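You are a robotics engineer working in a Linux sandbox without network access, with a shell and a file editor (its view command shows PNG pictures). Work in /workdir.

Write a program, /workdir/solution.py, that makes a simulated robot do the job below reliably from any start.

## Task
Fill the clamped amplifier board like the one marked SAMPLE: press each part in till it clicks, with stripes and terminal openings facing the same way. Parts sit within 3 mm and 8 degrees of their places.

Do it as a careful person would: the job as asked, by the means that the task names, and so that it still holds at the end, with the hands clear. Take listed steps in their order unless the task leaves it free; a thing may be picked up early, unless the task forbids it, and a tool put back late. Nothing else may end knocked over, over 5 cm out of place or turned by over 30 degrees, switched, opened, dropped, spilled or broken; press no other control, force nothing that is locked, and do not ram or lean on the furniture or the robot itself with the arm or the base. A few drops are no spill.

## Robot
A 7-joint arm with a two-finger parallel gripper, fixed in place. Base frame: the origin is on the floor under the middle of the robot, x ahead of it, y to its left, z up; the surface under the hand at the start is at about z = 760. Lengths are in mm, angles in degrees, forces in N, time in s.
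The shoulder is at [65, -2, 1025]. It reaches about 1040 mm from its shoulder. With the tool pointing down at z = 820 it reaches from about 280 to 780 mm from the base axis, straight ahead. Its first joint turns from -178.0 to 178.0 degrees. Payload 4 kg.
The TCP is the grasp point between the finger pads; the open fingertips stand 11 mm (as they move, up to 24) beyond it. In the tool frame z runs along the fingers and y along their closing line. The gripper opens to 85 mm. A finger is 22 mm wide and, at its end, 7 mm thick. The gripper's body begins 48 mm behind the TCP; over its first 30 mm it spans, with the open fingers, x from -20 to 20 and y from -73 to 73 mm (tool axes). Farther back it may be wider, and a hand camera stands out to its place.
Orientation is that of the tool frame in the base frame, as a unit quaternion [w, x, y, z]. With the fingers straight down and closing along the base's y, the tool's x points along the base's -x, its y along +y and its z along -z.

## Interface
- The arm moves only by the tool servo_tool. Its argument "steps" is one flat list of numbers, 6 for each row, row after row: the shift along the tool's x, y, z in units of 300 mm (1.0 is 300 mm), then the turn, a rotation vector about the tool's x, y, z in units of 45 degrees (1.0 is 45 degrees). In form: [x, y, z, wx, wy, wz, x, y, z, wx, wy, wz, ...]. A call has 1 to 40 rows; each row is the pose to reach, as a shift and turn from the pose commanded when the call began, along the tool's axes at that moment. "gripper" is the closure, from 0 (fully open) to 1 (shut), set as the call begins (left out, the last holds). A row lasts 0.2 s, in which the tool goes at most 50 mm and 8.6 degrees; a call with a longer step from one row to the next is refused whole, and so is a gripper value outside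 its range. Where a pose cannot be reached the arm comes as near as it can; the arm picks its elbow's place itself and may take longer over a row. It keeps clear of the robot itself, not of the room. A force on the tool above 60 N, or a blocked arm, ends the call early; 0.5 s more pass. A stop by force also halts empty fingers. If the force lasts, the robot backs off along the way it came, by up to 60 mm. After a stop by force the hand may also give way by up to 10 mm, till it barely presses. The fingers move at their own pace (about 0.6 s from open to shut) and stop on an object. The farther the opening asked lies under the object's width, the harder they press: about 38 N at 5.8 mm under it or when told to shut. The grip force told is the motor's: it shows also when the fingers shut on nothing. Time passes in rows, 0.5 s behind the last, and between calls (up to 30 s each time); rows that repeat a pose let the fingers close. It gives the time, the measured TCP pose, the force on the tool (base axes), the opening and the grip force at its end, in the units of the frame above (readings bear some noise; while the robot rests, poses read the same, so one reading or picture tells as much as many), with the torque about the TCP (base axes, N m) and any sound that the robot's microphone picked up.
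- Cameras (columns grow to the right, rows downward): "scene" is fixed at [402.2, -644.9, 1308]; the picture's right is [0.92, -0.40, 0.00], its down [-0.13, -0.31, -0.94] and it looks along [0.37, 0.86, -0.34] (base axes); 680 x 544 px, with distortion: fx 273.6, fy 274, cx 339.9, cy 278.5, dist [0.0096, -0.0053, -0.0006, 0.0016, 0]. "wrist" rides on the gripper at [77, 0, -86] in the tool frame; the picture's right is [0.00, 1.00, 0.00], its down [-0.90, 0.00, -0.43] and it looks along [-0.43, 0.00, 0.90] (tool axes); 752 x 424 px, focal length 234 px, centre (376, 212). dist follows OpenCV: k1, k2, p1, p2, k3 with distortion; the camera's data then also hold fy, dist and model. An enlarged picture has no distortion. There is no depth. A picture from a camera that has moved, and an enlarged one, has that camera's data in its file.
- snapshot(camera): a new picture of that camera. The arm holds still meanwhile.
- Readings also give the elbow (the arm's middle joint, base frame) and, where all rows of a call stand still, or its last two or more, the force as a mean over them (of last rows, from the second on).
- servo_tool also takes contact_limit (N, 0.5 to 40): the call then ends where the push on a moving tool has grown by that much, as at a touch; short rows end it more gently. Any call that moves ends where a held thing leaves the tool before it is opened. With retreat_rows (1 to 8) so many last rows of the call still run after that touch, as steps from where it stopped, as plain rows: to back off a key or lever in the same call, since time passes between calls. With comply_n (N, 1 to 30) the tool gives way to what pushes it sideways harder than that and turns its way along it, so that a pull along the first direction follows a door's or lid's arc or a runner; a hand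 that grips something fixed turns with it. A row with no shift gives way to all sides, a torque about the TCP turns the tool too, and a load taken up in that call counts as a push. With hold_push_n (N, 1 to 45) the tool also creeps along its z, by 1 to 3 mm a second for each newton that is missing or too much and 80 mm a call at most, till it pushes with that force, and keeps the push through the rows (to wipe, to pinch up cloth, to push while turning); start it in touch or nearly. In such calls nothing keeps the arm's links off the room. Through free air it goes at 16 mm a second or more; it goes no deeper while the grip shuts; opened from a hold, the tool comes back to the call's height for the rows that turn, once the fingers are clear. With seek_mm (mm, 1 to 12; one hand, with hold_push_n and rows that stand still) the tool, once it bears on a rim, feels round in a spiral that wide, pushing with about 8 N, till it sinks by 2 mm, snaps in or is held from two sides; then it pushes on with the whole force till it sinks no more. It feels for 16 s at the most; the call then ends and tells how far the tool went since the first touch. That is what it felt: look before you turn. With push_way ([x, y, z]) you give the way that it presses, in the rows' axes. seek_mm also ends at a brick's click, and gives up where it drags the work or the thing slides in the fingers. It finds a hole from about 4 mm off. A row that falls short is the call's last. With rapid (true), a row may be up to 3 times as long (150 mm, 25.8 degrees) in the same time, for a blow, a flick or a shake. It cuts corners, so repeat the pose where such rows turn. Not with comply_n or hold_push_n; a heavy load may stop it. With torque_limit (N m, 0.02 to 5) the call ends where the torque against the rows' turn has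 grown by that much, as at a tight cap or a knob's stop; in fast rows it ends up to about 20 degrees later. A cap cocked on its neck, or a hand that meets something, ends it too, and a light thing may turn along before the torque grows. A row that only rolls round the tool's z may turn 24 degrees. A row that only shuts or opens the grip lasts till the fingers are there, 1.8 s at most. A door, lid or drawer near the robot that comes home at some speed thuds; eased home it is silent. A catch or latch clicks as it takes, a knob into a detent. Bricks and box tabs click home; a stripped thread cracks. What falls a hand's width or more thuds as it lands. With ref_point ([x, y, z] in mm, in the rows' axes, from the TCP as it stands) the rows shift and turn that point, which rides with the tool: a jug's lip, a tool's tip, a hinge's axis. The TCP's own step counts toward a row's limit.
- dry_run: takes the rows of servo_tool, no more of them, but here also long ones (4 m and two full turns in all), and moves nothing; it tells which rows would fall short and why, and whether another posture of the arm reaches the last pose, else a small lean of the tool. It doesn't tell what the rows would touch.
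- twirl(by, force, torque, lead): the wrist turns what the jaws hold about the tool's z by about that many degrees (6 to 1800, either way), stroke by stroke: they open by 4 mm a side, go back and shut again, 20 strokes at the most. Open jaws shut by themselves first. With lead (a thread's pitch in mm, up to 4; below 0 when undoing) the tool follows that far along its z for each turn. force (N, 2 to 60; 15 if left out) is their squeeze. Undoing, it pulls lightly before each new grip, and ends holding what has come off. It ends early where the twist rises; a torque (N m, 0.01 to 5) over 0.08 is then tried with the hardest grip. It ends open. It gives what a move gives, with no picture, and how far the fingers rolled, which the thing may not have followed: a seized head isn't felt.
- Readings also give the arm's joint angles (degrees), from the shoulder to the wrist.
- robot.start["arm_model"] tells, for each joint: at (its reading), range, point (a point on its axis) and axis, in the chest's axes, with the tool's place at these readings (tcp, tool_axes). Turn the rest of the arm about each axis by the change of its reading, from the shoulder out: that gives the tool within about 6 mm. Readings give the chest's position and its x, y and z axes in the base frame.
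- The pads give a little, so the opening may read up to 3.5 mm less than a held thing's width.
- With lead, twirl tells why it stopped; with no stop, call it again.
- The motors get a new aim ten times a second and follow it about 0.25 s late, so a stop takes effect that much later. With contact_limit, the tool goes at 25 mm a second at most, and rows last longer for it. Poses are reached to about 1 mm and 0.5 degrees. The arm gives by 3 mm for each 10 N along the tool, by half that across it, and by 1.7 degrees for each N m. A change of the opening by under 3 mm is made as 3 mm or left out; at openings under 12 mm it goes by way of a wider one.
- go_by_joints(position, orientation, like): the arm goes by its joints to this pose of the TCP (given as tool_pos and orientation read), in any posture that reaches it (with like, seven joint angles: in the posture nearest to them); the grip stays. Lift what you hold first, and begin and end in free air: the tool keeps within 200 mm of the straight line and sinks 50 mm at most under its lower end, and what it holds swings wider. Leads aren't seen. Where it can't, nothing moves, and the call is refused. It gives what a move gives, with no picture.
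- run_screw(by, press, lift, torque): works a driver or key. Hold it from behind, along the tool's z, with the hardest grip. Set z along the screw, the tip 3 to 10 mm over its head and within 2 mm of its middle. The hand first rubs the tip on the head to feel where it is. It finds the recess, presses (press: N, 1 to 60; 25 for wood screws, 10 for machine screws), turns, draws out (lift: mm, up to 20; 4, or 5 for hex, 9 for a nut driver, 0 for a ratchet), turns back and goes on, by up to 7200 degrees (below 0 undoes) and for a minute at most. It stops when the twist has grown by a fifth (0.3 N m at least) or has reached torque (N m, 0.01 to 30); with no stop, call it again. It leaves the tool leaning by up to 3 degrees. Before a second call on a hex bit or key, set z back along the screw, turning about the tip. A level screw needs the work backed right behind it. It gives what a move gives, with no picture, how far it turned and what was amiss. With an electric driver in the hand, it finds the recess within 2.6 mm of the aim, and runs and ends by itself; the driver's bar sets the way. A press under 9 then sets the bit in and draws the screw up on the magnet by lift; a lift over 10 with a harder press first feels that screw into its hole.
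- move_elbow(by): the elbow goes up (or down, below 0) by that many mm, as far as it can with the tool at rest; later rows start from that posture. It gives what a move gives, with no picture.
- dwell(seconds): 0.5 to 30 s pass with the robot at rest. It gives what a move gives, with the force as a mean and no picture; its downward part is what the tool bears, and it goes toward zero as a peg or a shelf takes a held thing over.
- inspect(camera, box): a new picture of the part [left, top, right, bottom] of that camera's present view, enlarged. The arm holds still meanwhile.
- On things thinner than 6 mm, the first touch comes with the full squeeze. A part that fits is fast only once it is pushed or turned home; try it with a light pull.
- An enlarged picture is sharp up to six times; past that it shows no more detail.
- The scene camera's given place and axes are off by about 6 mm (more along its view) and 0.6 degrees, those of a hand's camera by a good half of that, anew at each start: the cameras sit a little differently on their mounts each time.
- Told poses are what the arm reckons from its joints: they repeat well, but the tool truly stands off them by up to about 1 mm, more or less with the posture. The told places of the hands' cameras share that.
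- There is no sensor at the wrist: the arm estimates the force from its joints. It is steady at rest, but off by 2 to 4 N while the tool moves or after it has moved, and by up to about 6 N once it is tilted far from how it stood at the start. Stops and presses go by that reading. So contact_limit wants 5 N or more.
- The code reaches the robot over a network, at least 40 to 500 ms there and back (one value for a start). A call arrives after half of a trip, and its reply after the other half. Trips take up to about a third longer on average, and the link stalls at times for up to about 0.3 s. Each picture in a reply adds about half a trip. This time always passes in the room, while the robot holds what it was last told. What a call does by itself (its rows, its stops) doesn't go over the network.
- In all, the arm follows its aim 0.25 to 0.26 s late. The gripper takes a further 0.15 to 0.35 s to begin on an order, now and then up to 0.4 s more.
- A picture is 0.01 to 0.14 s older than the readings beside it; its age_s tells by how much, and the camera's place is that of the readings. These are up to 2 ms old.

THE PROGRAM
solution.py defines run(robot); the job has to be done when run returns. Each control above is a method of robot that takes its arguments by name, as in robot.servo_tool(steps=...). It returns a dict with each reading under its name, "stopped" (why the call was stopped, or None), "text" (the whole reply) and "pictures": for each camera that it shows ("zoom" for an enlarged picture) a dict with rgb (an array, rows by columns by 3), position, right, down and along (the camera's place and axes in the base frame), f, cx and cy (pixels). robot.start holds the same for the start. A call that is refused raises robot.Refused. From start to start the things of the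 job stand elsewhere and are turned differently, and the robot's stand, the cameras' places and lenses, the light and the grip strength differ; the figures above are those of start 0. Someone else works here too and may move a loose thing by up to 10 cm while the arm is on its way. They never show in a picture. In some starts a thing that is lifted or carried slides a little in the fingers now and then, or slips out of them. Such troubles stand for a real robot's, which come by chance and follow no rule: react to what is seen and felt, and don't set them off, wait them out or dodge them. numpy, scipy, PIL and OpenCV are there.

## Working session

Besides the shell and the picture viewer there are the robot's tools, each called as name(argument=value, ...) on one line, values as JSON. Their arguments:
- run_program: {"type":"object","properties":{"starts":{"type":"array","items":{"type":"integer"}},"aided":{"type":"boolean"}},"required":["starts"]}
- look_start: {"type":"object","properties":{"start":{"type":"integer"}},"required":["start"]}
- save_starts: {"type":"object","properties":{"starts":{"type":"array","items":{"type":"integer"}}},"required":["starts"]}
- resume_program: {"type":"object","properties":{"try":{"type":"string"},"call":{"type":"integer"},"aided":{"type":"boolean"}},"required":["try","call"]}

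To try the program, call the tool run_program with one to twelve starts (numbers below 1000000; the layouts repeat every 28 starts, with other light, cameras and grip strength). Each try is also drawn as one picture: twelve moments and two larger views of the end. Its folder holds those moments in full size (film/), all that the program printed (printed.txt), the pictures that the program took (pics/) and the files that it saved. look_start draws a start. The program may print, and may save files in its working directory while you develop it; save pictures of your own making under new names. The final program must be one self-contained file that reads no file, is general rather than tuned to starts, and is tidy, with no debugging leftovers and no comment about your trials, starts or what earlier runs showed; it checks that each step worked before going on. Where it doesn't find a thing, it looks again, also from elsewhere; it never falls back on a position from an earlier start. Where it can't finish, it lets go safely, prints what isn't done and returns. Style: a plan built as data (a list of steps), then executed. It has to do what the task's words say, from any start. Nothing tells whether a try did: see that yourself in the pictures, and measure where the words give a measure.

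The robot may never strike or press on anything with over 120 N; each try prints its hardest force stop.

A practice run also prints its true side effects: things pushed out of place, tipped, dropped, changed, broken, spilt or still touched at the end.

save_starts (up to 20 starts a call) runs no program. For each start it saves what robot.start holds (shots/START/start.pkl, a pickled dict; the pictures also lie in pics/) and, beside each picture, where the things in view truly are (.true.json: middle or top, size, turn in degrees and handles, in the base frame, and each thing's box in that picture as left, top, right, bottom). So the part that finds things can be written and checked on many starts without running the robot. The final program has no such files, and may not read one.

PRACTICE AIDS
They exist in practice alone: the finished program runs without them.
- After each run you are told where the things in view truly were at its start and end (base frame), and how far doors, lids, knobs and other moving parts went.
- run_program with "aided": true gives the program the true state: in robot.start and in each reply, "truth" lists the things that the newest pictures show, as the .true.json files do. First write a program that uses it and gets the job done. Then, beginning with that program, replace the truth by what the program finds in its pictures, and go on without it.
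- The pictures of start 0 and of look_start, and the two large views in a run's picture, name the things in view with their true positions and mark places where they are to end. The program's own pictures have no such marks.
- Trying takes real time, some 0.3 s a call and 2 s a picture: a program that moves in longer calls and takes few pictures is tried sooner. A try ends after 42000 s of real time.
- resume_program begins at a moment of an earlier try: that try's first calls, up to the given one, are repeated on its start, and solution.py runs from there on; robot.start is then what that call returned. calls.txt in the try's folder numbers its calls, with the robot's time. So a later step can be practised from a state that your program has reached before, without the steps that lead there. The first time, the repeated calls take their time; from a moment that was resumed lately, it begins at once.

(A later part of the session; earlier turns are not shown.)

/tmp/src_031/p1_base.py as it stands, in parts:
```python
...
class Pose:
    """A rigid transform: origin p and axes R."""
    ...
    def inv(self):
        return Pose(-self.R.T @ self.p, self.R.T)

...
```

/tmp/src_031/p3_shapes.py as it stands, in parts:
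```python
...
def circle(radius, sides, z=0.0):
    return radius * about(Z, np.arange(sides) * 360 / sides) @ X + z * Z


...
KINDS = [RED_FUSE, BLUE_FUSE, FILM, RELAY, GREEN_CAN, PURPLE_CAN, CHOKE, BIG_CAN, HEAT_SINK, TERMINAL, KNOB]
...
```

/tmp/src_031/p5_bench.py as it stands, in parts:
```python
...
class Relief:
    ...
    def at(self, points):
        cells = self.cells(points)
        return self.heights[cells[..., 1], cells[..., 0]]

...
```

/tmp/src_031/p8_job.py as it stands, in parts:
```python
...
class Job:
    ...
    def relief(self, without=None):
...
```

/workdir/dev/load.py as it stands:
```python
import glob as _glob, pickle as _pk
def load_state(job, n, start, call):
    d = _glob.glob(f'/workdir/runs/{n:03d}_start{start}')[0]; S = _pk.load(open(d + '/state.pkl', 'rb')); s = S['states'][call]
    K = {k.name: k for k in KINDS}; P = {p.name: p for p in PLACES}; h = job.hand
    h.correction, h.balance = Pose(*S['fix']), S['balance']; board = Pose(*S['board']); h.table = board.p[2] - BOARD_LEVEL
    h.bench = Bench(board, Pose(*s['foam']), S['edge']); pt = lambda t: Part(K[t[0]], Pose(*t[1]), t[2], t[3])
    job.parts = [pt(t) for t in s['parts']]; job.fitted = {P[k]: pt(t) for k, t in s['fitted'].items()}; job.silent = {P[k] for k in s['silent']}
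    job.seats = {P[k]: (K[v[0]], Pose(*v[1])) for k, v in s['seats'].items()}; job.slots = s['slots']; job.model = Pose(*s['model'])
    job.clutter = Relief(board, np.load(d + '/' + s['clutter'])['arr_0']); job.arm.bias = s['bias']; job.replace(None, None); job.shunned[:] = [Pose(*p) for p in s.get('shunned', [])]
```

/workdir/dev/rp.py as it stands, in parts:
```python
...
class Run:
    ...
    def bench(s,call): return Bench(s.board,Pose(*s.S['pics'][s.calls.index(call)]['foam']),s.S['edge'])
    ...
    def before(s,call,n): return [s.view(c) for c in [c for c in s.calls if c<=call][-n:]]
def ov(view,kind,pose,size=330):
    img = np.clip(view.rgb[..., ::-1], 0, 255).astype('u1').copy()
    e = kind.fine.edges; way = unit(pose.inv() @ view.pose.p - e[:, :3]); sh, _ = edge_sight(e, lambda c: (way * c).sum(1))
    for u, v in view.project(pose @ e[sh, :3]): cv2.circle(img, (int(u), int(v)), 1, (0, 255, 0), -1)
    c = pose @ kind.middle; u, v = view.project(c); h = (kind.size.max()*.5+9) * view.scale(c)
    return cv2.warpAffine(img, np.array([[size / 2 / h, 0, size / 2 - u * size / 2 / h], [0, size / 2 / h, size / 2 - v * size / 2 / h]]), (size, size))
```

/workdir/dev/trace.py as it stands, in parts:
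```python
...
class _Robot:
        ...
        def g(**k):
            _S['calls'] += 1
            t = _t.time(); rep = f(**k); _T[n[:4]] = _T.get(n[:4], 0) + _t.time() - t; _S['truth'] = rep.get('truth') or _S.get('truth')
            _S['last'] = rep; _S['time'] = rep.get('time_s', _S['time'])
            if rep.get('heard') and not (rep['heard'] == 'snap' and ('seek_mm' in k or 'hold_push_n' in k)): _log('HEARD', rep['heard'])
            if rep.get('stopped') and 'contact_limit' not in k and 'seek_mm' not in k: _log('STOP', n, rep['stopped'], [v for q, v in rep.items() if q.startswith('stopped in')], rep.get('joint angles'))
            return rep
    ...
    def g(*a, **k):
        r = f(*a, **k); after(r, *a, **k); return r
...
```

```bash
cd /workdir; cat src/p1_base*; cat dev/trace.py
```

```text
from contextlib import suppress
from functools import cache, cached_property, partial
from itertools import islice, product

import cv2
import numpy as np
from scipy import ndimage
from scipy.optimize import least_squares
from scipy.spatial import cKDTree
from scipy.spatial.transform import Rotation

# ---------------------------------------------------------------- geometry

X, Y, Z = np.eye(3)
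DOWN = np.diag([-1.0, 1.0, -1.0])


class Trouble(Exception):
    """A step did not work out; the scene has to be looked at afresh."""


def rot(vector):
    """Rotation matrices from rotation vectors in degrees."""
    return Rotation.from_rotvec(np.radians(vector)).as_matrix()


def rotvec(matrix):
    return np.degrees(Rotation.from_matrix(matrix).as_rotvec())


def about(axis, degrees):
    return rot(np.multiply.outer(degrees, axis))


def unit(v):
    return v / np.maximum(np.linalg.norm(v, axis=-1, keepdims=True), 1e-9)


def wrap(degrees, period=360.0):
    return (degrees + period / 2) % period - period / 2


def heading(v):
    return np.degrees(np.arctan2(v[1], v[0]))


def angle(a, b):
    return np.degrees(np.arccos(np.clip(unit(a) @ unit(b), -1, 1)))


def shortest_turn(a, b):
    """Rotation vector that takes direction a to direction b."""
    return unit(np.cross(a, b)) * angle(a, b)


class Pose:
    """A rigid transform: origin p and axes R."""

    def __init__(self, p=(0, 0, 0), R=np.eye(3)):
        self.p, self.R = np.array(p, float), np.array(R, float)

    def __matmul__(self, other):
        if isinstance(other, Pose):
            return Pose(self.p + self.R @ other.p, self.R @ other.R)
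        return np.asarray(other, float) @ self.R.T + self.p

    def inv(self):
        return Pose(-self.R.T @ self.p, self.R.T)

    def shifted(self, shift):
        return Pose(self.p + shift, self.R)

    def nudged(self, step):
        """Shifted by step[:3] and turned about its own origin by step[3:], both in outer axes."""
        return Pose(self.p + step[:3], rot(step[3:]) @ self.R)

    def at_height(self, z):
        return Pose([*self.p[:2], z], self.R)


def angle_between(a, b):
    """By how many degrees two poses are turned against each other."""
    return np.degrees(np.arccos(np.clip(((a.R * b.R).sum() - 1) / 2, -1, 1)))


def tool_axes(yaw, lean=0.0):
    """Fingers down, camera toward yaw + 180; a positive lean lifts the camera's side."""
    return about(Z, yaw) @ about(Y, lean) @ DOWN


def swing_twist(R):
    """Splits a tool orientation into a tilt (rotation vector) and a yaw."""
    swing = shortest_turn(-Z, R[:, 2])
    return swing, heading((rot(-swing) @ R @ DOWN)[:, 0])


# ---------------------------------------------------------------- arm


class Kinematics:
    """The arm's joint model, for telling beforehand which poses are within easy reach."""

    def __init__(self, start):
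        model = start["arm_model"]
        chest = Pose(start["chest position"], np.array(start["chest axes"]).T)
        self.zero = np.array(model["at"])
        self.low, self.high = np.array(model["range"]).T
        self.points = chest @ model["point"]
        self.axes = unit(np.array(model["axis"]) @ chest.R.T)
        self.tool = chest @ Pose(model["tcp"], rot(rotvec(np.array(model["tool_axes"]).T)))
        self.shoulder, self.wrist = np.r_[self.points[0, :2], self.points[1, 2]], self.tool.inv() @ self.points[5]
        self.span = np.linalg.norm(np.diff(self.points[1::2], axis=0), axis=1).sum() - 8

    def forward(self, joints):
        """The tool's pose and its Jacobian, with turns in degrees."""
        turns = rot(self.axes * (joints - self.zero)[:, None])
        R, p, axes, points = np.eye(3), np.zeros(3), [], []
        for turn, axis, point in zip(turns, self.axes, self.points):
            axes.append(R @ axis)
            points.append(p + R @ point)
            R = R @ turn
            p = points[-1] - R @ point
        tool, axes = Pose(p, R) @ self.tool, np.array(axes)
        return tool, np.hstack([np.radians(np.cross(axes, tool.p - points)), axes]).T

    def follow(self, joints, poses, twisting=False):
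        """Joint angles after tracking the poses, and the least margin to a limit on the way.

        Unless the arm may twist, a straight wrist and the ends of the last joint's range count as limits.
        """
        weight = np.array([0.2, 0.2, 0.2, 1, 1, 1])
        joints, margin = np.array(joints, float), np.inf
        for goal in poses:
            for _ in range(12):
                tool, jacobian = self.forward(joints)
                error = weight * np.r_[goal.p - tool.p, rotvec(goal.R @ tool.R.T)]
                if np.abs(error).max() < 0.1:
                    break
                J = weight[:, None] * jacobian
                inverse = J.T @ np.linalg.inv(J @ J.T + 0.003 * np.eye(6))
                step = inverse @ error
                joints = joints + step * min(1, 25 / np.abs(step).max())
            else:
                return joints, -np.inf
            room = np.minimum(joints - self.low, self.high - joints)
            margin = min(margin, room[:6].min(), joints[3] - 17, np.inf if twisting else joints[5] - 6)
        return joints, margin if twisting else min(margin, room[6] - 20)

    def seed(self, pose):
        """A rough elbow-up posture for the pose."""
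        azimuth = heading(pose.p)
        return np.array([azimuth, 50, 0, 65, 0, 65, wrap(swing_twist(pose.R)[1] - azimuth + 180)])

    def margin(self, *poses, twisting=False):
        """How many degrees the joints keep from their limits through these poses."""
        return self.follow(self.seed(poses[0]), poses, twisting)[1]

    def within_reach(self, pose):
        """The pose, drawn toward the base as far as is needed to keep the elbow bent."""
        *level, height = pose @ self.wrist - self.shoulder
        excess = np.hypot(*level) - np.sqrt(max(self.span ** 2 - height ** 2, 0))
        return pose.shifted(-max(excess, 0) * unit(np.r_[level, 0]))


def blend(a, b, laps=0, step=40.0, turn=7.5):
    """Poses along the straight way from a to b, with extra whole turns of the yaw."""
    (swing_a, yaw_a), (swing_b, yaw_b) = swing_twist(a.R), swing_twist(b.R)
    twist = wrap(yaw_b - yaw_a) + 360 * laps
    turning = abs(twist) + np.linalg.norm(swing_b - swing_a)
    count = int(np.ceil(max(1, np.linalg.norm(b.p - a.p) / step, turning / turn)))
    return [Pose(a.p + t * (b.p - a.p), rot(swing_a + t * (swing_b - swing_a)) @ tool_axes(yaw_a + t * twist))
            for t in np.arange(1, count + 1) / count]


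SHORT = "it fell short"
MOUNT = Pose([76.8, 0, -85.9], about(Y, -25.5) @ about(Z, 90))  # the camera's usual pose in the tool frame


class Arm:
    """Moves the tool along poses given in the base frame.

    `aim` is the pose that was last commanded; `clicks` counts the parts heard to go home, less those that came out.
    """

    def __init__(self, robot):
        self.robot = robot
        self.kinematics = Kinematics(robot.start)
        self.bias, self.clicks, self.touched = np.zeros(3), 0, False
        self.normal, self.sums = 0.1 * np.eye(6), np.zeros(6)
        self.note(robot.start)
        self.aim, self.samples = self.pose, 1

    def note(self, reply):
        w, x, y, z = reply["orientation"]
        self.reading = np.array(reply["tool_pos"])
        self.pose = Pose(self.reading + self.bias, Rotation.from_quat([x, y, z, w]).as_matrix())
        self.joints = np.array(reply["joint angles"])
        self.opening = reply["opening"]
        heard = str(reply.get("heard"))
        self.clicks += heard.count("snap") + heard.count("click") - heard.count("pop")

    def adjust(self, camera):
        """The tool's pose as the camera's told pose gives it, which is finer than the readings.

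        The readings have a bias, and the camera may be told to sit off its usual place; both are fitted as they go.
        """
        tool = camera @ MOUNT.inv()
        slopes = np.hstack([np.eye(3), tool.R])
        self.normal += slopes.T @ slopes
        self.sums += slopes.T @ (tool.p - self.reading)
        self.bias, offset = np.linalg.solve(self.normal, self.sums).reshape(2, 3)
        self.pose = tool.shifted(-tool.R @ offset)
        return self.pose

    def run(self, poses, **options):
        """Runs the poses as rows; returns why that was stopped, or None."""
        for first in range(0, len(poses), 40):
            rows = [self.aim.inv() @ pose for pose in poses[first:first + 40]]
            steps = np.concatenate([np.r_[row.p / 300, rotvec(row.R) / 45] for row in rows])
            reply = self.robot.servo_tool(steps=steps.tolist(), **options)
            self.note(reply)
            self.aim = poses[first + len(rows) - 1]
            if reply["stopped"] or np.linalg.norm(self.aim.p - self.pose.p) > 8:
                self.aim, self.samples = self.pose, 0
                return reply["stopped"] or SHORT
        return None

    def way(self, goal, step=40.0):
        """Rows straight to the goal, turning the way round that the wrist allows."""
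        twist = wrap(swing_twist(goal.R)[1] - swing_twist(self.aim.R)[1])
        options = []
        for laps in (0, -np.sign(twist)):
            rows = [*map(self.kinematics.within_reach, blend(self.aim, goal, laps, step)[:-1]), goal]
            joints, margin = self.kinematics.follow(self.joints, rows[:-1:2] + rows[-1:])
            options.append((abs(joints[6]) + 500 * (margin < -30), rows))
            if options[-1][0] < 155:
                break
        return min(options, key=lambda option: option[0])[1]

    def settle(self):
        """In free air the readings tell what pose is commanded."""
        error = np.r_[self.pose.p - self.aim.p, rotvec(self.pose.R @ self.aim.R.T)]
        self.samples = 1 if np.abs(error).max() > 1.6 else min(self.samples + 1, 4)
        self.aim = self.aim.nudged(error / self.samples)

    def move(self, goal, route=None, **options):
        """Goes through free air, straight or by the rows that `route` makes for the goal."""
        for _ in range(2):
            stopped = self.run((route or self.way)(goal) + [goal] * 2, **options)
            if stopped != SHORT:
                break
        if stopped:
            raise Trouble(f"the arm was stopped on its way: {stopped}")
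        self.settle()

    def lower(self, goal, past=0.0, limit=6.0, up=Z):
        """Goes down to `past` mm beyond the goal, or to a touch; returns the height left above the goal."""
        start = (self.aim.p - goal.p) @ up
        heights = np.r_[np.arange(start - 3, 9, -3), np.arange(min(start - 1, 8), -past, -1.0), -past]
        self.touched = bool(self.run([goal.shifted(height * up) for height in heights], contact_limit=limit))
        left = (self.pose.p - goal.p) @ up
        if self.touched:
            self.aim = goal.shifted(left * up)
        return left

    def rise(self, height):
        """Goes straight up, gently at first."""
        steps = [z for z in (2, 5, 10, 18, 30, 55, 80, 110) if z < height] + [height]
        stopped = self.run([self.kinematics.within_reach(self.aim.shifted(z * Z)) for z in steps])
        if stopped not in (None, SHORT):
            raise Trouble(f"the arm could not rise: {stopped}")

    def push(self):
        """Presses down on what it touches till a click is heard: slowly, then with a little more swing."""
        clicks = self.clicks
        for step in (2, 3):
            stopped = self.run([self.aim.shifted(-depth * Z) for depth in range(step, 25, step)], contact_limit=40)
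            if self.clicks > clicks or not stopped:
                return

    def seek(self, force):
        """Feels round for an opening underneath and pushes down into it."""
        self.run([self.aim] * 2, hold_push_n=force, seek_mm=3, push_way=(-self.aim.R[2]).tolist())
        self.aim, self.samples = self.pose, 0

    def open_to(self, opening):
        self.run([self.aim], gripper=closure(opening))

    def raise_elbow(self):
        if abs(self.joints[2]) > 25:
            self.note(self.robot.move_elbow(by=150))

    def unwind(self, point):
        """Takes up the plain elbow-up posture, with the fingers down at that point."""
        home = Pose(point, tool_axes(heading(point) + 180))
        joints = self.kinematics.follow(self.kinematics.seed(home), [home])[0]
        x, y, z, w = Rotation.from_matrix(home.R).as_quat().tolist()
        self.note(self.robot.go_by_joints(position=home.p.tolist(), orientation=[w, x, y, z], like=joints.tolist()))
        self.aim, self.samples = self.pose, 0


def closure(opening):
    """The gripper's setting for an opening."""
    return float(np.clip(1 - (opening - 0.4) / 85, 0, 1))


# ---- development tracing
import resource as _res, fcntl as _fc, ctypes as _ct, time as _t, pickle as _pk, traceback as _tb
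np.set_printoptions(suppress=True, linewidth=200, precision=1)
_S = dict(calls=0, pics=[], t0=_t.time(), job=None, shots=[], time=0)
_LOG = open('log.txt', 'w')
def _log(*a): print(f"[{_S['calls']} {_S['time']:.0f}s]", *a, file=_LOG, flush=True)
_T = {}
class _Stop(BaseException): pass
class _Robot:
    def __init__(s, r): s._r = r; s.start = r.start; s.Refused = r.Refused
    def __getattr__(s, n):
        f = getattr(s._r, n)
        def g(**k):
            _S['calls'] += 1
            t = _t.time(); rep = f(**k); _T[n[:4]] = _T.get(n[:4], 0) + _t.time() - t; _S['truth'] = rep.get('truth') or _S.get('truth')
            _S['last'] = rep; _S['time'] = rep.get('time_s', _S['time'])
            if rep.get('heard') and not (rep['heard'] == 'snap' and ('seek_mm' in k or 'hold_push_n' in k)): _log('HEARD', rep['heard'])
            if rep.get('stopped') and 'contact_limit' not in k and 'seek_mm' not in k: _log('STOP', n, rep['stopped'], [v for q, v in rep.items() if q.startswith('stopped in')], rep.get('joint angles'))
            return rep
        return g
def _crop(view, kind, pose, text, size=200):
    img = np.clip(view.rgb[..., ::-1], 0, 255).astype('u1').copy()
    e = kind.fine.edges; way = unit(pose.inv() @ view.pose.p - e[:, :3]); sh, _ = edge_sight(e, lambda c: (way * c).sum(1))
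    P = pose @ e[sh, :3]; P = P[~view.hidden(P)]
    for u, v in view.project(P): cv2.circle(img, (int(u), int(v)), 1, (0, 255, 0), -1)
    c = pose @ kind.middle; u, v = view.project(c); h = frame_size(kind) * .85 * view.scale(c)
    im = cv2.warpAffine(img, np.array([[size / 2 / h, 0, size / 2 - u * size / 2 / h], [0, size / 2 / h, size / 2 - v * size / 2 / h]]), (size, size))
    cv2.putText(im, f"{_S['calls']} {text}", (2, 12), 0, .42, (0, 255, 255), 1); _S['shots'].append(im)
def _wrap(owner, name, after):
    f = getattr(owner, name) if owner else globals()[name]
    def g(*a, **k):
        r = f(*a, **k); after(r, *a, **k); return r
    g.__name__ = name
    setattr(owner, name, g) if owner else globals().__setitem__(name, g)
def _pic(v, h, target, half):
    _S['view'] = v; _S['views'] = (_S.get('views', []) + [v])[-3:]
    _S['pics'].append(dict(call=_S['calls'], target=target, tool=(v.tool.p, v.tool.R), reading=h.arm.reading, opening=h.arm.opening, foam=h.bench and (h.bench.foam.p, h.bench.foam.R)))
_wrap(Hand, 'picture', _pic)
def _pose(p):
    b = _S['job'].bench; q = b.foam.inv() @ p.centre
    return f"{p.kind.name} at {q} tilt {angle(p.pose.R[:, 2], Z):.0f} score {p.score:.2f}"
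def _err(kind, pose, R=np.eye(3)):
    c = pose @ ((kind.height - kind.pin) / 2 * Z); T = [t for t in _S.get('truth') or [] if 'centre' in t and np.linalg.norm(np.array(t['centre']) - c) < 15]
    if not T: return ''
    t = min(T, key=lambda t: np.linalg.norm(np.array(t['centre']) - c))
    return f" ERR {R.T @ (c - t['centre'])} yaw {wrap(heading(pose.R[:, 0]) - t['yaw'], 360 if kind.keyed else 180):.0f} tilt {t.get('tilt', 0)}"
def _study(r, job, part):
    _log('study', _pose(r) if r else f'NOT FOUND {_pose(part)}', f'moved {np.linalg.norm(r.centre - part.centre):.1f} {angle_between(r.pose, part.pose):.0f}' + _err(r.kind, r.pose) if r else '')
    p = r or part
    for v in _S['views'][-2:]: _crop(v, p.kind, p.pose, f'study {p.score if r else -1:.2f}')
_wrap(Job, 'study', _study)
_wrap(Job, '__init__', lambda r, job, robot: _S.update(job=job))
_wrap(Job, 'find_parts', lambda r, job: _log('found', len(job.parts), 'missing', [k.name for k in job.missing()], 'low', [_pose(p) for p in job.parts if p.score < .55]))
_wrap(Job, 'see_foam', lambda r, job: _log('foam', job.bench.board.inv() @ job.bench.foam.p, round(heading((job.bench.board.inv() @ job.bench.foam).R[:, 0]), 1), 'slots', len(job.slots)))
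def _rp(r, views, frame, place):
    _S['rp'] = _S.get('rp', '') + f" {place.name}:{r[0][2].name[0]}{'-' * int(r[0][3].R[0, 0] < 0)}{10 * r[0][1]:.0f}" + (f"/{100 * (1 - r[1][0] / r[0][0]):.0f}" if len(r) > 1 else '')
_wrap(None, 'read_place', _rp)
for _n in ('read_sample', 'check_board'): _wrap(Job, _n, lambda r, job: _log('sample', _S.pop('rp', ''), 'fitted', len(job.fitted), 'clicks', job.arm.clicks))
def _plan(r, t, *a):
    _S['centre'] = t.part.centre; g = t.grip; _log(f'PLAN {t.move.name} {t.kind.name}{"!" * t.planner.bold} lean {angle(g.tool.R[:, 2], -Z):.0f} w {g.width:.1f} open {g.opening:.1f} merit {g.merit:.2f}')
_wrap(Transfer, '__init__', _plan)
_judge = judge
def judge(kind, poses, views):
    r = _judge(kind, poses, views); _S['judged'] = (poses, r); return r
def _reach(r, t):
    poses, (ev, m) = _S['judged']; _crop(_S['view'], t.kind, poses[0], f'hover {m[0]:.2f}')
    _log(f'  hover match {m[0]:.2f} shift', t.part.centre - _S['centre'], 'J', t.arm.joints.round())
_wrap(Transfer, 'reach', _reach)
_wrap(Transfer, 'take', lambda r, t: _log('  took', t.arm.opening, 'F', _S['last']['force']))
def _inhand(r, kind, hold, view):
    _S.setdefault('hands', []).append((_S['calls'], kind.name, (hold.p, hold.R), _S.get('truth')))
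    _log(f'  in hand match shift', r @ kind.middle - hold @ kind.middle, 'turn', rotvec(r.R @ hold.R.T)[1].round(), _err(kind, view.tool @ r, view.tool.R)); _crop(view, kind, view.tool @ r, 'hand')
_wrap(None, 'fit_in_hand', _inhand)
_wrap(None, 'foam_came_along', lambda r, *a: _log('  foam came along', r, 'tilt %.0f' % angle(_S['job'].arm.aim.R[:, 2], -Z), _S['job'].arm.opening))
_wrap(Arm, 'lower', lambda r, a, *b, **k: _log(f'  lower left {r:.1f}', 'touch' if _S['last']['stopped'] else '', 'Fz', _S['last']['force'][2], _S['last'].get('heard') or ''))
_wrap(Arm, 'seek', lambda r, a, f, **k: _log('  seek', _S['last'].get('the tool went since the first touch'), _S['last'].get('heard'), (_S['last']['stopped'] or '')[15:70], 'Fz', _S['last']['force'][2]))
_wrap(Transfer, 'insert', lambda r, t: _log('  INSERTED', t.kind.name, t.arm.clicks, 'off', t.hand.bench.board.R.T @ (t.arm.pose.p - t.tool.p)))
_wrap(Planner, 'dragging', lambda r, pl, part: _log('  DRAG', pl.bench.foam.R.T @ r[1], 'lean %.0f' % angle(r[0].R[:, 2], -Z)))
_wrap(Arm, 'push', lambda r, a: _log('  push', _S['last'].get('heard'), _S['last']['force'], a.clicks))
_settle = Arm.settle
def _st(a): _S.setdefault('settle', []).append(np.r_[a.samples, a.pose.p - a.aim.p]); _settle(a)
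Arm.settle = _st
def _cap():
    if len(_S['troubles']) >= CAP: raise _Stop
_pp = lambda p: (p.p, p.R)
def _dump(job):
    pt = lambda p: (p.kind.name, _pp(p.pose), p.score, p.origin); h = job.hand
    if _S.get('cl') is not job.clutter: _S['cl'] = job.clutter; _S['cln'] = f"clutter{_S['calls']}.npz"; np.savez_compressed(_S['cln'], job.clutter.heights)
    _S.setdefault('states', {})[_S['calls']] = dict(parts=[pt(p) for p in job.parts], fitted={k.name: pt(p) for k, p in job.fitted.items()}, silent=[p.name for p in job.silent],
        seats={k.name: (v[0].name, _pp(v[1])) for k, v in job.seats.items()}, slots=job.slots, model=_pp(job.model), foam=_pp(job.bench.foam), clutter=_S['cln'], bias=job.arm.bias, shunned=[_pp(p) for p in job.shunned])
_fill, _planner = Job.fill, Job.planner
def _f(job, place): _dump(job); _log('==', place.name); _fill(job, place)
def _p(job, part, seat=None): _dump(job); return _planner(job, part, seat)
Job.fill, Job.planner = _f, _p
CAP = 14
_Trouble_init = Trouble.__init__
def _ti(s, *a): _Trouble_init(s, *a); _S['troubles'] = _S.get('troubles', []) + [f"{_S['calls']}:{a[0]}"]; _log('TROUBLE', *a, 'J', _S['job'].arm.joints.round()); _cap()
Trouble.__init__ = _ti
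_run = run
def run(robot):
    try: _run(_Robot(robot))
    except _Stop: pass
    except Exception: print(_tb.format_exc()[-900:])
    job = _S['job']; L = _S['shots']
    for k in range(0, len(L), 35):
        G = L[k:k + 35]; G += [0 * G[0]] * (-len(G) % 7)
        cv2.imwrite(f'shots{k // 35}.jpg', np.vstack([np.hstack(G[i:i + 7]) for i in range(0, len(G), 7)]))
    pk = lambda p: (p.p, p.R)
    if job.bench: _pk.dump(dict(pics=_S['pics'], states=_S.get('states'), hands=_S.get('hands'), settle=_S.get('settle'), fix=pk(job.hand.correction), balance=job.hand.balance, board=pk(job.bench.board), edge=job.bench.edge), open('state.pkl', 'wb'))
    print('END fitted', len(job.fitted), 'real s', round(_t.time() - _S['t0']), {k: round(v) for k, v in _T.items()}, 'troubles', len(_S.get('troubles', [])), 'MB', _res.getrusage(0).ru_maxrss // 1024, 'cpu', round(_t.process_time()), np.linalg.solve(job.arm.normal, job.arm.sums))
_LOCK = open('/tmp/heavy.lock', 'w')
_wrap(Hand, 'survey', lambda r, *a: _fc.flock(_LOCK, _fc.LOCK_EX))
_search = Job.search
def _se(job, wide):
    try: _search(job, wide)
    finally: _ct.CDLL('libc.so.6').malloc_trim(0); _fc.flock(_LOCK, _fc.LOCK_UN)
Job.search = _se
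```

```bash
cd /workdir; grep -n -i "blue\|== F2\|found\|STOP" runs/031_start42/log.txt | cut -c1-200 | head -40; grep -n -i "stop" runs/031_start42/printed.txt | head; tail -5 runs/031_start42/calls.txt | cut -c1-300; cat dev/rp.py; cat dev/off.py
```

```text
5:[82 179s] found 19 missing [] low []
207:[482 1164s] study NOT FOUND green capacitor at [-120.1  -98.6   -6.7] tilt 90 score 0.65 
208:[512 1207s] found 10 missing [] low []
272:[639 1534s] STOP servo_tool stopped in row 18: the held thing left the tool; the commanded pose is now the measured one ['the held thing left the tool; the commanded pose is now the measured one']
273:[639 1534s] TROUBLE the arm was stopped on its way: stopped in row 18: the held thing left the tool; the commanded pose is now the measured one J [  56.   58.   45.   67.  -40.   70. -107.]
274:[648 1549s] study NOT FOUND relay at [  94.6 -100.4   -5.4] tilt 90 score 1.00 
275:[678 1594s] found 8 missing [] low []
397:[931 2285s] == F2
399:[939 2304s] study blue fuse at [-213.1  -94.1   -7.3] tilt 2 score 0.85 moved 0.3 2 ERR [-0.2 -0.6 -5.6] yaw -1 tilt 180
400:[939 2304s] PLAN insert blue fuse lean 2 w 5.0 open 13.0 merit 0.57
409:[955 2368s]   INSERTED blue fuse 16 off [-0.2 -2.  -0.5]
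2:fit K2: the arm was stopped on its way: stopped in row 18: the held thing left the tool; the commanded pose is now the measured one
1200 3009.3 s servo_tool
1201 3011.4 s servo_tool
1202 3012.9 s servo_tool
1203 3015.5 s servo_tool
1204 3027.6 s go_by_joints
exec(open('/workdir/dev/ds.py').read())
for f in sorted(glob.glob('/workdir/src/p[6-8]*.py')): exec(compile(open(f).read(),f,'exec'))
class Run:
    def __init__(s,n,start=None):
        s.dir=sorted(glob.glob(f'/workdir/runs/{n:03d}_start{start if start is not None else "*"}'))[0]; s.start=int(s.dir.split('start')[-1])
        s.S=pickle.load(open(s.dir+'/state.pkl','rb')); s.files=sorted(glob.glob(s.dir+'/pics/*_zoom.png'),key=lambda f:int(os.path.basename(f).split('_')[0]))
        s.calls=[p['call'] for p in s.S['pics']]; s.board=Pose(*s.S['board']); s.files=s.files[-len(s.calls):]
        s.kin=Kinematics(pickle.load(open(f'/workdir/shots/{s.start%28}/start.pkl','rb')))
    def bench(s,call): return Bench(s.board,Pose(*s.S['pics'][s.calls.index(call)]['foam']),s.S['edge'])
    def view(s,call):
        i=s.calls.index(call); e=s.S['pics'][i]; pic=json.load(open(s.files[i][:-3]+'json')); pic['rgb']=cv2.imread(s.files[i])[...,::-1].copy()
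        v=View(pic,Pose(*s.S['fix']),s.S['balance']); b=s.bench(call); v.target=e['target']; v.tool=Pose(*e['tool']) if 'tool' in e else v.tool
        return v.furnish(b.blocks+b.pots+hand_boxes(v.tool,e['opening']),e['target'])
    def before(s,call,n): return [s.view(c) for c in [c for c in s.calls if c<=call][-n:]]
def ov(view,kind,pose,size=330):
    img = np.clip(view.rgb[..., ::-1], 0, 255).astype('u1').copy()
    e = kind.fine.edges; way = unit(pose.inv() @ view.pose.p - e[:, :3]); sh, _ = edge_sight(e, lambda c: (way * c).sum(1))
    for u, v in view.project(pose @ e[sh, :3]): cv2.circle(img, (int(u), int(v)), 1, (0, 255, 0), -1)
    c = pose @ kind.middle; u, v = view.project(c); h = (kind.size.max()*.5+9) * view.scale(c)
    return cv2.warpAffine(img, np.array([[size / 2 / h, 0, size / 2 - u * size / 2 / h], [0, size / 2 / h, size / 2 - v * size / 2 / h]]), (size, size))
# offline job from a dumped state
import pickle, glob, os, sys, time
for f in sorted(glob.glob('/workdir/src/p*.py')): exec(compile(open(f).read(), f, 'exec'))
exec(open('/workdir/dev/load.py').read())
np.set_printoptions(suppress=True, linewidth=200, precision=1)
class FakeRobot:
    class Refused(Exception): pass
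    def __init__(s, start): s.start = pickle.load(open(f'/workdir/shots/{start % 28}/start.pkl', 'rb'))
def offjob(n, start, call=None):
    job = Job(FakeRobot(start))
    if call is None: call = min(pickle.load(open(glob.glob(f'/workdir/runs/{n:03d}_start{start}')[0] + '/state.pkl', 'rb'))['states'])
    load_state(job, n, start, call); return job
def desc(job, p): return f"{p.kind.name} {(job.bench.foam.inv() @ p.centre).round()} tilt {angle(p.pose.R[:, 2], Z):.0f}"
def dry(job, verbose=True):
    fails = []
    for rnd in range(3):
        fails = []
        for place in job.order():
            kind, seat = job.seats[place]; line = ''
            cands = [p for p in job.parts if p.kind is kind]
            if not cands: fails.append(f'{kind.name} missing'); continue
            line = desc(job, min(cands, key=job.awkwardness)) + ':'; t0 = time.time()
            try:
                for _ in range(7):
                    part = min((p for p in job.parts if p.kind is kind), key=job.awkwardness); job.setbacks.append(part.centre)
                    pl = job.planner(part, seat); plan = pl.plan(part)
                    if not plan:
                        if rnd == 0: raise Trouble('no room')
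                        tool, shift, moved = pl.dragging(part); line += f' drag({angle(tool.R[:, 2], -Z):.0f},{job.bench.foam.R.T @ shift})'; job.replace(part, moved); continue
                    move, grip, target = plan; job.setbacks.pop(); line += '!' * pl.bold
                    line += f' {move.name}{"*" * job.bench.may_hold(part)}({angle(grip.tool.R[:, 2], -Z):.0f},{grip.merit:.2f})'
                    moved = Part(kind, target, origin=move.name)
                    if move.name == 'insert': job.fitted[place] = moved; job.replace(part, None); job.planner(moved).pressing(moved); break
                    job.replace(part, moved)
                else: raise Trouble('loop')
            except Trouble as e: line += f' FAIL {e}'; fails.append(line)
            if verbose: print(rnd, place.name, line, f'{time.time() - t0:.0f}s', flush=True)
        if not fails: break
    return fails
```

```bash
cd /workdir; cat src/p7*
```

```text
# ---------------------------------------------------------------- planning moves

CLEARANCES = [(4.0, 6), (3.0, 3), (2.0, 2), (1.5, 1), (1.5, 0)]  # play of each jaw, berth round other things
SKIM, HEADROOM = 0.8, 5.0  # least gap under the fingers, and under the rest of the hand
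TURNING = (45, 50, 55, 60, 64)


class Move:
    """One way to shift a part: 'insert', 'stand' or 'lay' it, so that its direction `up` points up.

    The fingers lean by one of `leans` when they take it and may reach `overhang` mm below its new underside.
    `targets` asks a planner for the poses in which it may end; grips of less merit than `least` are not used.
    A part that has to be levered out has a `seam`, along which the jaws best close.
    """

    def __init__(self, name, up, leans, overhang, targets, least=-np.inf, seam=None):
        self.name, self.up, self.leans, self.overhang = name, up, leans, overhang
        self.targets, self.least, self.seam = targets, least, seam


class Grip:
    """A way to take a part: the tool's pose, the opening before, the width held, and how good that is."""

    def __init__(self, tool, opening, width, merit):
        self.tool, self.opening, self.width, self.merit = tool, opening, width, merit
        side = tool.R[:, 1]
        self.up = unit(Z - side * side[2])


def release_gap(kind, target, tool, width):
    """How far above its target a part has to be let go for the fingers to stay off the ground."""
    lowest = tool.p[2] + undersides(tool.R, width)[0][:, 2].min()
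    return max((target @ kind.body)[:, 2].min() + SKIM - lowest, 0)


def closing_ways(part, move):
    """Nearly level directions for the jaws, each with a penalty."""
    R, level = part.pose.R, circle(1, 24)[:12]
    if not part.kind.round:
        own = list(R.T)
    elif abs(R[2, 2]) < 0.9:
        own = [R[:, 2], unit(np.cross(R[:, 2], Z))]
    else:
        own = list(level @ R.T)
    if move.seam is not None:
        return [(way, 0.6 * (1 - abs(way @ move.seam))) for way in own if abs(way[2]) < 0.35]
    ways = [(way, 0.25 * abs(way @ R[:, 2]) + 0.4 * abs(way @ R[:, 0]) * (move.name == "insert" and part.kind.pin > 0))
            for way in own if abs(way[2]) < 0.35 and abs(way @ R @ move.up) < 0.1]
    if move.name == "lay" and (R @ move.up)[2] > 0.7:
        askew = [(way, np.degrees(np.arccos(min(np.abs(np.dot(own, way)).max(), 1)))) for way in level]
        ways += [(way, 0.3 + 0.005 * off) for way, off in askew if off > 6]
    return ways


def grips(part, move, relief, play, least_bite, handicap):
    """The best grip for each direction of the jaws and each lean. A can's stripe best faces the camera."""
    points, up = part.pose @ part.kind.points, part.pose.R @ move.up
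    underside, found = (part.pose @ part.kind.body @ up).min(), []
    slides, lifts = np.arange(-22, 22.1, 2 if move.name == "lay" else 0.5), np.array([0, 1, 2, 3, 4, 6, 9, 13, 18])
    for way, penalty in closing_ways(part, move):
        along = points @ way
        width = np.ptp(along)
        squared = Pose(part.centre, part.kind.squared(part.pose.R, way))
        if angle_between(squared, part.pose) > 4:
            swept = squared @ (part.kind.cloud - part.kind.middle)
            penalty += 0.35 * (relief.at(swept) > swept[:, 2] + 2).any()
        opening = max(width + 2 * play, 12.5)
        middle = part.centre + way * (along.min() + width / 2 - part.centre @ way)
        faces = [face[::len(face) // 90 + 1]
                 for face in (points[along < along.min() + 0.2], points[along > along.max() - 0.2])]
        for side, lean in product((way, -way), move.leans):
            down = unit(side * side[2] - Z)
            R = np.column_stack([np.cross(side, down), side, down]) @ about(Y, lean)
            if R[:, 2] @ up > -0.42:
                continue
            tip = tip_reach(width)
            spots = middle - tip * R[:, 2] + slides[:, None] * unit(np.cross(side, Z))
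            fingers, palm = (np.vstack(pair) for pair in zip(undersides(R, opening), undersides(R, width)))
            rise = np.max([(relief.at(spots[:, None] + hand) + gap - spots[:, 2:] - hand[:, 2]).max(1)
                           for hand, gap in ((fingers, SKIM), (palm, HEADROOM))], 0)
            spots = (spots[:, None] + np.add.outer(rise, lifts)[..., None] * -down).reshape(-1, 3)
            bites = [np.minimum(tip - (face @ R[:, 2] - spots @ R[:, 2:]), FINGER - np.abs(face @ R[:, 0] - spots @ R[:, :1]))
                     for face in faces]
            share = np.min([ramp(bite, 0, 3).mean(1) * (bite.max(1) > least_bite) for bite in bites], 0)
            overhang = underside - spots @ up - min((rows[:, :3] @ (up @ R)).min() for rows in hand_surfaces(round(width)))
            intrusion = tip + spots @ R[:, 2] - (points @ R[:, 2]).min()
            merit = np.sqrt(share) - 0.04 * np.maximum(overhang + SKIM, 0) - 0.003 * np.abs(slides).repeat(len(lifts))
            merit[(share < 0.08) | (overhang > move.overhang) | (intrusion > PAD + 1)] = -np.inf
            best = merit.argmax()
            if merit[best] > -np.inf:
                slant = abs(lean) + angle(R[:, 2], -up)
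                averted = move.name == "insert" and part.kind.style == "can" and R[:, 0] @ part.pose.R[:, 0] < -0.1
                merit = merit[best] - penalty - handicap - 0.003 * slant - 0.25 * averted
                found.append(Grip(Pose(spots[best], R), opening, width, merit))
    return found


class Planner:
    """Chooses how a part is taken and where it is put next, on the way to its seat.

    Where nothing else will do it turns bold: it then allows twisted postures, more lean and a thinner bite.
    """

    def __init__(self, kinematics, bench, relief, slots, shunned, seat):
        self.kinematics, self.bench, self.slots, self.shunned, self.seat = kinematics, bench, slots, shunned, seat
        self.reliefs = {berth: relief.grown(berth) for _, berth in CLEARANCES}
        self.verdicts, self.bold = {}, False

    def moods(self):
        for self.bold in (False, True):
            self.verdicts = {}
            yield

    def reachable(self, tool):
        if self.bold:
            return self.kinematics.margin(tool, tool.shifted(25 * Z), twisting=True) > 2
        return self.kinematics.margin(tool, tool.at_height(max(self.bench.table + TRAVEL, tool.p[2] + 30))) > 4

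    def free_round(self, points, radius, berth):
        """Whether the foam is bare on a circle round each point."""
        return self.reliefs[berth].at(points[..., None, :] + circle(radius, 24)).max(-1) < points[..., 2] + 1

    @cached_property
    def free_spots(self):
        """Some points on the foam, well apart; best are those with room round them and no slot near."""
        foam, chosen = self.bench.foam, []
        spots = foam @ np.array([[x, y, 0] for x in range(-84, 85, 12) for y in range(-60, 49, 4)])
        room = sum(self.free_round(spots, radius, 6) for radius in range(0, 50, 10))
        gap = np.min([np.linalg.norm(spots - middle, axis=1) for middle, _ in self.slots] or [22], 0).clip(0, 22)
        for spot in spots[np.argsort(0.04 * np.linalg.norm(spots - foam.p, axis=1) - 10 * room - gap)]:
            if len(chosen) < 8 and all(np.linalg.norm(spot - other) > 30 for other in chosen):
                chosen.append(spot)
        return chosen

    def standing(self, kind, leave=None, roomy=False):
        """Poses in which the part can stand on the foam, with its pins in a slot other than the one it is to leave."""
        foam = self.bench.foam
        if not kind.pin:
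            return [Pose(spot, about(Z, yaw)) for spot in self.free_spots[:4] for yaw in range(0, 360, 30)]
        slots = [(length - kind.spacing - kind.pin_width, middle) for middle, length in self.slots
                 if (leave is None or np.linalg.norm((middle - leave)[:2]) > 10)
                 and (not roomy or all(self.free_round(middle, radius, 2) for radius in (14, 21, 28)))]
        slots.sort(key=lambda slot: 0.01 * np.linalg.norm(slot[1] - foam.p) - min(slot[0], 4))
        return [Pose(middle, foam.R @ about(Z, turn)) for play, middle in slots for turn in (0, 180)
                if play > (0.5 if kind in FUSES else 1)]

    def seated(self, turns):
        return [self.bench.board @ self.seat @ Pose(R=about(Z, turn)) for turn in turns]

    def lying(self, part, up):
        """Poses in which the part lies on the foam with that direction up, best with its pins away from the robot."""
        kind, R = part.kind, about(X, 180) if up[2] < -0.9 else rot(shortest_turn(up, Z))
        for spot, turn in product(self.free_spots, (25, -25, 50, -50, 0, 80, -80, 110, -110, 150, -150)):
            turned = about(Z, heading(spot) + turn - heading(-R[:, 2])) @ R
            yield Pose(self.bench.drop(kind, turned[None], spot[None])[0], turned)

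    def moves(self, part):
        """What can be done with the part as it is, best first."""
        kind, bench = part.kind, self.bench
        up = bench.settled(kind, part.pose).R[2]
        stand = partial(Planner.standing, kind=kind, leave=part.centre if part.upright else None, roomy=part.blind)
        turns = (0,) if kind.keyed else range(0, 360, 180 if kind.pin else 30)
        seats = partial(Planner.seated, turns=turns)
        if part.upright:
            seam, overhang = (bench.foam.R[:, 1], -0.5) if bench.may_hold(part) else (None, -3)
            if part.blind:
                return [Move("stand", Z, (0,), overhang, stand, seam=seam)]
            leans = (0, 15, -15, 28, -28) if self.bold else (0,) if kind.pin else (0, 15, -15)
            return [Move("insert", Z, leans, overhang, seats, 0.1 if self.bold else 0.3, seam),
                    Move("stand", Z, (0, 15, -15, 30, 45), overhang if kind.pin else -0.5, stand, seam=seam)]
        leans = (0, 15, -15, 30, -30, 45, 60) + (7, -7) * self.bold
        fetch = Move("lay", up, leans, -0.3, partial(Planner.lying, part=part, up=up))
        if up[2] < -0.9:
            return [Move("lay", side, (-45, -35, -28, 45, 55), drop, partial(Planner.lying, part=part, up=side), least)
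                    for drop, least in ((0.5, 0.1), (4, -0.1)) for side in (circle(1, 8) if kind.round else (Y, -Y))] + [fetch]
        if (part.pose.R @ up)[2] < 0.99:
            return [fetch]
        turn = Move("stand", Z, TURNING, 1.7 if kind.pin else 0.3, stand, -0.3 if part.origin else 0.2)
        shortcut = Move("insert", Z, TURNING, -3, seats, -0.3)
        return [turn, shortcut, fetch] if self.bold and kind is HEAT_SINK else [turn, fetch]

    def has_room(self, tool, opening, berth):
        fingers, palm = (points + tool.p for points in undersides(tool.R, opening))
        relief = self.reliefs[berth]
        return (fingers[:, 2] - relief.at(fingers)).min() > 0 and (palm[:, 2] - relief.at(palm)).min() > HEADROOM - 1

    def fits(self, kind, move, width, hold, target):
        """Whether the hand and the part have room at the target, and the arm gets there."""
        tool, body, on_board = target @ hold.inv(), target @ kind.body, move.name == "insert"
        gap = release_gap(kind, target, tool, width)
        return (gap <= max(move.overhang + 1.5, 0.6) and self.has_room(tool.shifted(gap * Z), width + 8, 2 if on_board else 3)
                and (body[:, 2] - self.reliefs[0 if on_board else 3].at(body)).min() > -1 and self.reachable(tool))

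    def levers(self, part, tool, width, least):
        """Ways of tilting the hand over a finger's outer edge, so that it holds the foam down as the pins come out."""
        level, ways = self.bench.foam.p[2], []
        for side in unit(np.outer((1, -1), tool.R[:, 1] * [1, 1, 0])):
            pivot, way = np.r_[(part.centre + side * (width / 2 + 3))[:2], level], []
            for tilt in range(2, 46, 2):
                tilted = Pose(pivot, about(np.cross(Z, side), tilt)) @ Pose(-pivot) @ tool
                tilted = tilted.at_height(level + 1.1 - undersides(tilted.R, width)[0][:, 2].min())
                if not self.has_room(tilted, width, 1) or self.kinematics.margin(tilted, tilted.shifted(10 * Z)) < 4:
                    break
                way.append(tilted.shifted(-min(0.4 * tilt, 4) * Z))
            ways.append((len(way) + 0.02 * (self.bench.foam.p - pivot) @ side, way))
        return [way for _, way in sorted(ways, key=lambda pair: -pair[0]) if 2 * len(way) >= least]

    def leads_on(self, kind, pose, origin):
        """Whether a part that is laid down like that can be turned, or one that is stood like that be inserted."""
        if origin == "insert" or (pose.R[2, 2] > 0.5 if origin == "lay" else not kind.pin):
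            return True
        key = pose.p.tobytes() + pose.R.tobytes()
        if key not in self.verdicts:
            part = Part(kind, pose, origin=origin)
            self.verdicts[key] = any(self.attempt(part, move, CLEARANCES[:1 if origin == "lay" else 3])
                                     for move in self.moves(part)[:-1])
        return self.verdicts[key]

    def target(self, kind, move, width, hold):
        """Where a part that is held like that can go."""
        for target in move.targets(self):
            if self.leads_on(kind, target, move.name) and self.fits(kind, move, width, hold, target):
                return target
        return None

    def usable(self, grip):
        """Whether the arm gets to a grip, and no grip like it has failed before."""
        return self.reachable(grip.tool) and not any(
            angle_between(grip.tool, tool) < 12 and np.linalg.norm(grip.tool.p - tool.p) < 12 for tool in self.shunned)

    def attempt(self, part, move, clearances):
        found = [grip for rank, (play, berth) in enumerate(clearances)
                 for grip in grips(part, move, self.reliefs[berth], play, 1.2 if self.bold else 1.8, 0.1 * rank)
                 if grip.merit > move.least]
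        found.sort(key=lambda grip: -grip.merit)
        for tilt in (0,) if move.seam is None else (42, 32):
            for grip in islice(filter(self.usable, found), 60):
                if not tilt or self.levers(part, grip.tool, grip.width, tilt):
                    target = self.target(part.kind, move, grip.width, grip.tool.inv() @ part.pose)
                    if target:
                        return move, grip, target
        return None

    def first_move(self, part, clearances):
        return next(filter(None, (self.attempt(part, move, clearances) for move in self.moves(part))), None)

    def plan(self, part):
        """The next move for the part, with its grip and its target; None if there is no room to take it."""
        return next(filter(None, (self.first_move(part, CLEARANCES) for _ in self.moods())), None)

    def fingertips_on(self, spot, axes):
        """Those poses of the shut fingers with their tips on a spot, for which there is room."""
        for R in axes:
            tips = undersides(R, 0)[0]
            tool = Pose(spot - tips[tips[:, 2] < tips[:, 2].min() + 0.3].mean(0), R)
            if self.has_room(tool.shifted(-3 * Z), 0, 2) and self.reachable(tool):
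                yield tool

    def dragging(self, part):
        """A pose of the shut fingers on a lying part, and the shift that gets the part to where it can be taken."""
        kind, points = part.kind, part.pose @ part.kind.cloud
        slants = ((0, 0), (20, 0), (0, 20), (0, -20), (35, 0), (0, 35), (0, -35), (50, 0))
        axes = [tool_axes(yaw, lean) @ about(X, roll) for (lean, roll), yaw in product(slants, range(0, 360, 20))]
        top = np.r_[part.centre[:2], points[:, 2].max()]
        tools = list(islice((tool for aside in (0, *circle(6, 8)) for tool in self.fingertips_on(top + aside, axes)), 60))
        for length, way in product((12, 22, 34, 48), circle(1, 16)):
            path = np.outer(np.arange(4, length + 3, 2), way)
            moved = Part(kind, self.bench.settled(kind, part.pose.shifted(length * way)))
            if (self.reliefs[0].at(points + path[:, None]) > points[:, 2] + 1.5).any() \
                    or (self.bench.board.inv() @ moved.centre)[1] < self.bench.edge + 15:
                continue
            tool = next((tool for tool in tools if self.reachable(tool.shifted(path[-1]))
                         and all(self.has_room(tool.shifted(shift - 3 * Z), 0, 2) for shift in path[::3])), None)
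            if tool and self.first_move(moved, CLEARANCES[1:3]):
                return tool, length * way, moved
        raise Trouble(f"there is no room to take the {kind.name} or to drag it out")

    def parking(self, part, width, hold, anyhow):
        """The move and the target for getting rid of a held part: on the foam, or else where it was."""
        if anyhow:
            tool = Pose(self.free_spots[0], tool_axes(heading(self.free_spots[0]) + 180))
            depth = max((hold @ part.kind.hull)[:, 2].max(), tip_reach(width))
            return Move("lay", Z, (), 0, None), tool.shifted(depth * Z) @ hold
        up = self.bench.settled(part.kind, part.pose).R[2]
        move = (Move("stand", Z, (), 1.0, partial(Planner.standing, kind=part.kind)) if part.upright else
                Move("lay", up, (), 1.0, partial(Planner.lying, part=part, up=up)))
        target = (part.upright or not self.bench.on_foam(part.centre)) and self.target(part.kind, move, width, hold)
        return (move, target) if target else (Move("lay", Z, (), 0, None), part.pose)

    def pressing(self, part):
        """A pose of the shut fingers on top of a standing part."""
        axes = [tool_axes(heading(part.pose.R[:, 0]) + yaw) for yaw in (0, 180, 90, -90, 45, -45, 135, -135)]
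        for tool in self.fingertips_on(part.pose @ (part.kind.height * Z), axes):
            return tool
        raise Trouble(f"there is no room to press the {part.kind.name}")
```

```bash
cd /workdir; sed -n 397,416p runs/031_start42/log.txt | cut -c1-260; cat > /tmp/a.py <<'E'
exec(open('/workdir/dev/rp.py').read())
np.set_printoptions(suppress=True,precision=1)
r=Run(31,42); print([c for c in r.calls if 925<c<975])
vs=r.before(939,3)
st=r.S['states'][939]
p=[q for q in st['parts'] if q[0]=='blue fuse'][0]
kind=[k for k in KINDS if k.name=='blue fuse'][0]
pose=Pose(*p[1]); b=r.bench(939)
print(b.board.inv()@pose.p, pose.p[2]-b.table, kind.size, kind.pin, kind.height)
print([b.relief.at(pose@kind.middle+circle(kind.width/2+g,24)).max()-b.table for g in (0,2,5)])
cv2.imwrite('/tmp/g.jpg',np.hstack([ov(v,kind,pose,400) for v in vs]))
E
python /tmp/a.py
```

```text
[931 2285s] == F2
[933 2289s] foam [271.4 -11.7  -8.6] 0.1 slots 16
[939 2304s] study blue fuse at [-213.1  -94.1   -7.3] tilt 2 score 0.85 moved 0.3 2 ERR [-0.2 -0.6 -5.6] yaw -1 tilt 180
[939 2304s] PLAN insert blue fuse lean 2 w 5.0 open 13.0 merit 0.57
[942 2311s]   hover match 1.01 shift [ 0.  -0.1  0. ] J [  72.   44.   28.   89.  155.  -54. -101.]
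[943 2315s]   lower left 0.1  Fz 2.0 
[944 2317s]   took 5.1 F [0.2, 0.6, 1.7]
[947 2321s]   in hand match shift [-0.2  0.  -0.1] turn 0.0  ERR [-0.8 -0.   5.2] yaw 0 tilt 179
[949 2327s]   lower left -0.2  Fz 6.2 
[950 2344s]   seek [-1.1, -2.6, -0.1] None  Fz 11.0
[953 2350s]   lower left -0.2  Fz 4.7 
[954 2367s]   seek [-1.7, -2.6, 0.0] None  Fz 9.6
[955 2368s]   INSERTED blue fuse 16 off [-0.2 -2.  -0.5]
[959 2376s]   lower left 6.3 touch Fz 2.2 
[968 2390s] sample  C1:l5/31 L1:c8 K1:r8 C7:f7 VOL:k7 C3:g7/32 C5:p7/34 J1:t6/6 J2:t7/6 C4:g6/28 L2:c7 K2:r9 BASS:k6 C8:f7 HS1:h7 C2:l7/39 F2:b4/151 fitted 17 clicks 16
[968 2390s] == F1
[970 2396s] foam [269.6 -11.8  -8.6] 0.1 slots 16
[974 2403s] study red fuse at [-139.6  -40.9  -10.7] tilt 90 score 0.80 moved 0.2 1 ERR [-0.3 -0.5 -0.3] yaw -1 tilt 90
[974 2403s] PLAN lay red fuse! lean 0 w 17.8 open 20.8 merit 0.08
[978 2426s]   hover match 0.85 shift [ 0.3 -0.1  0. ] J [ 61.  49.  25.  80. 158. -56. 113.]
[933, 935, 937, 939, 942, 947, 962, 964, 966, 968, 970, 972, 974]
[  58.3 -106.3  -22.2] -0.565377907013044 [19.   5.  12.6] 5.2 12.6
[np.float64(2.0513469848992827e-05), np.float64(5.000020513469849), np.float64(5.000020513469849)]
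```

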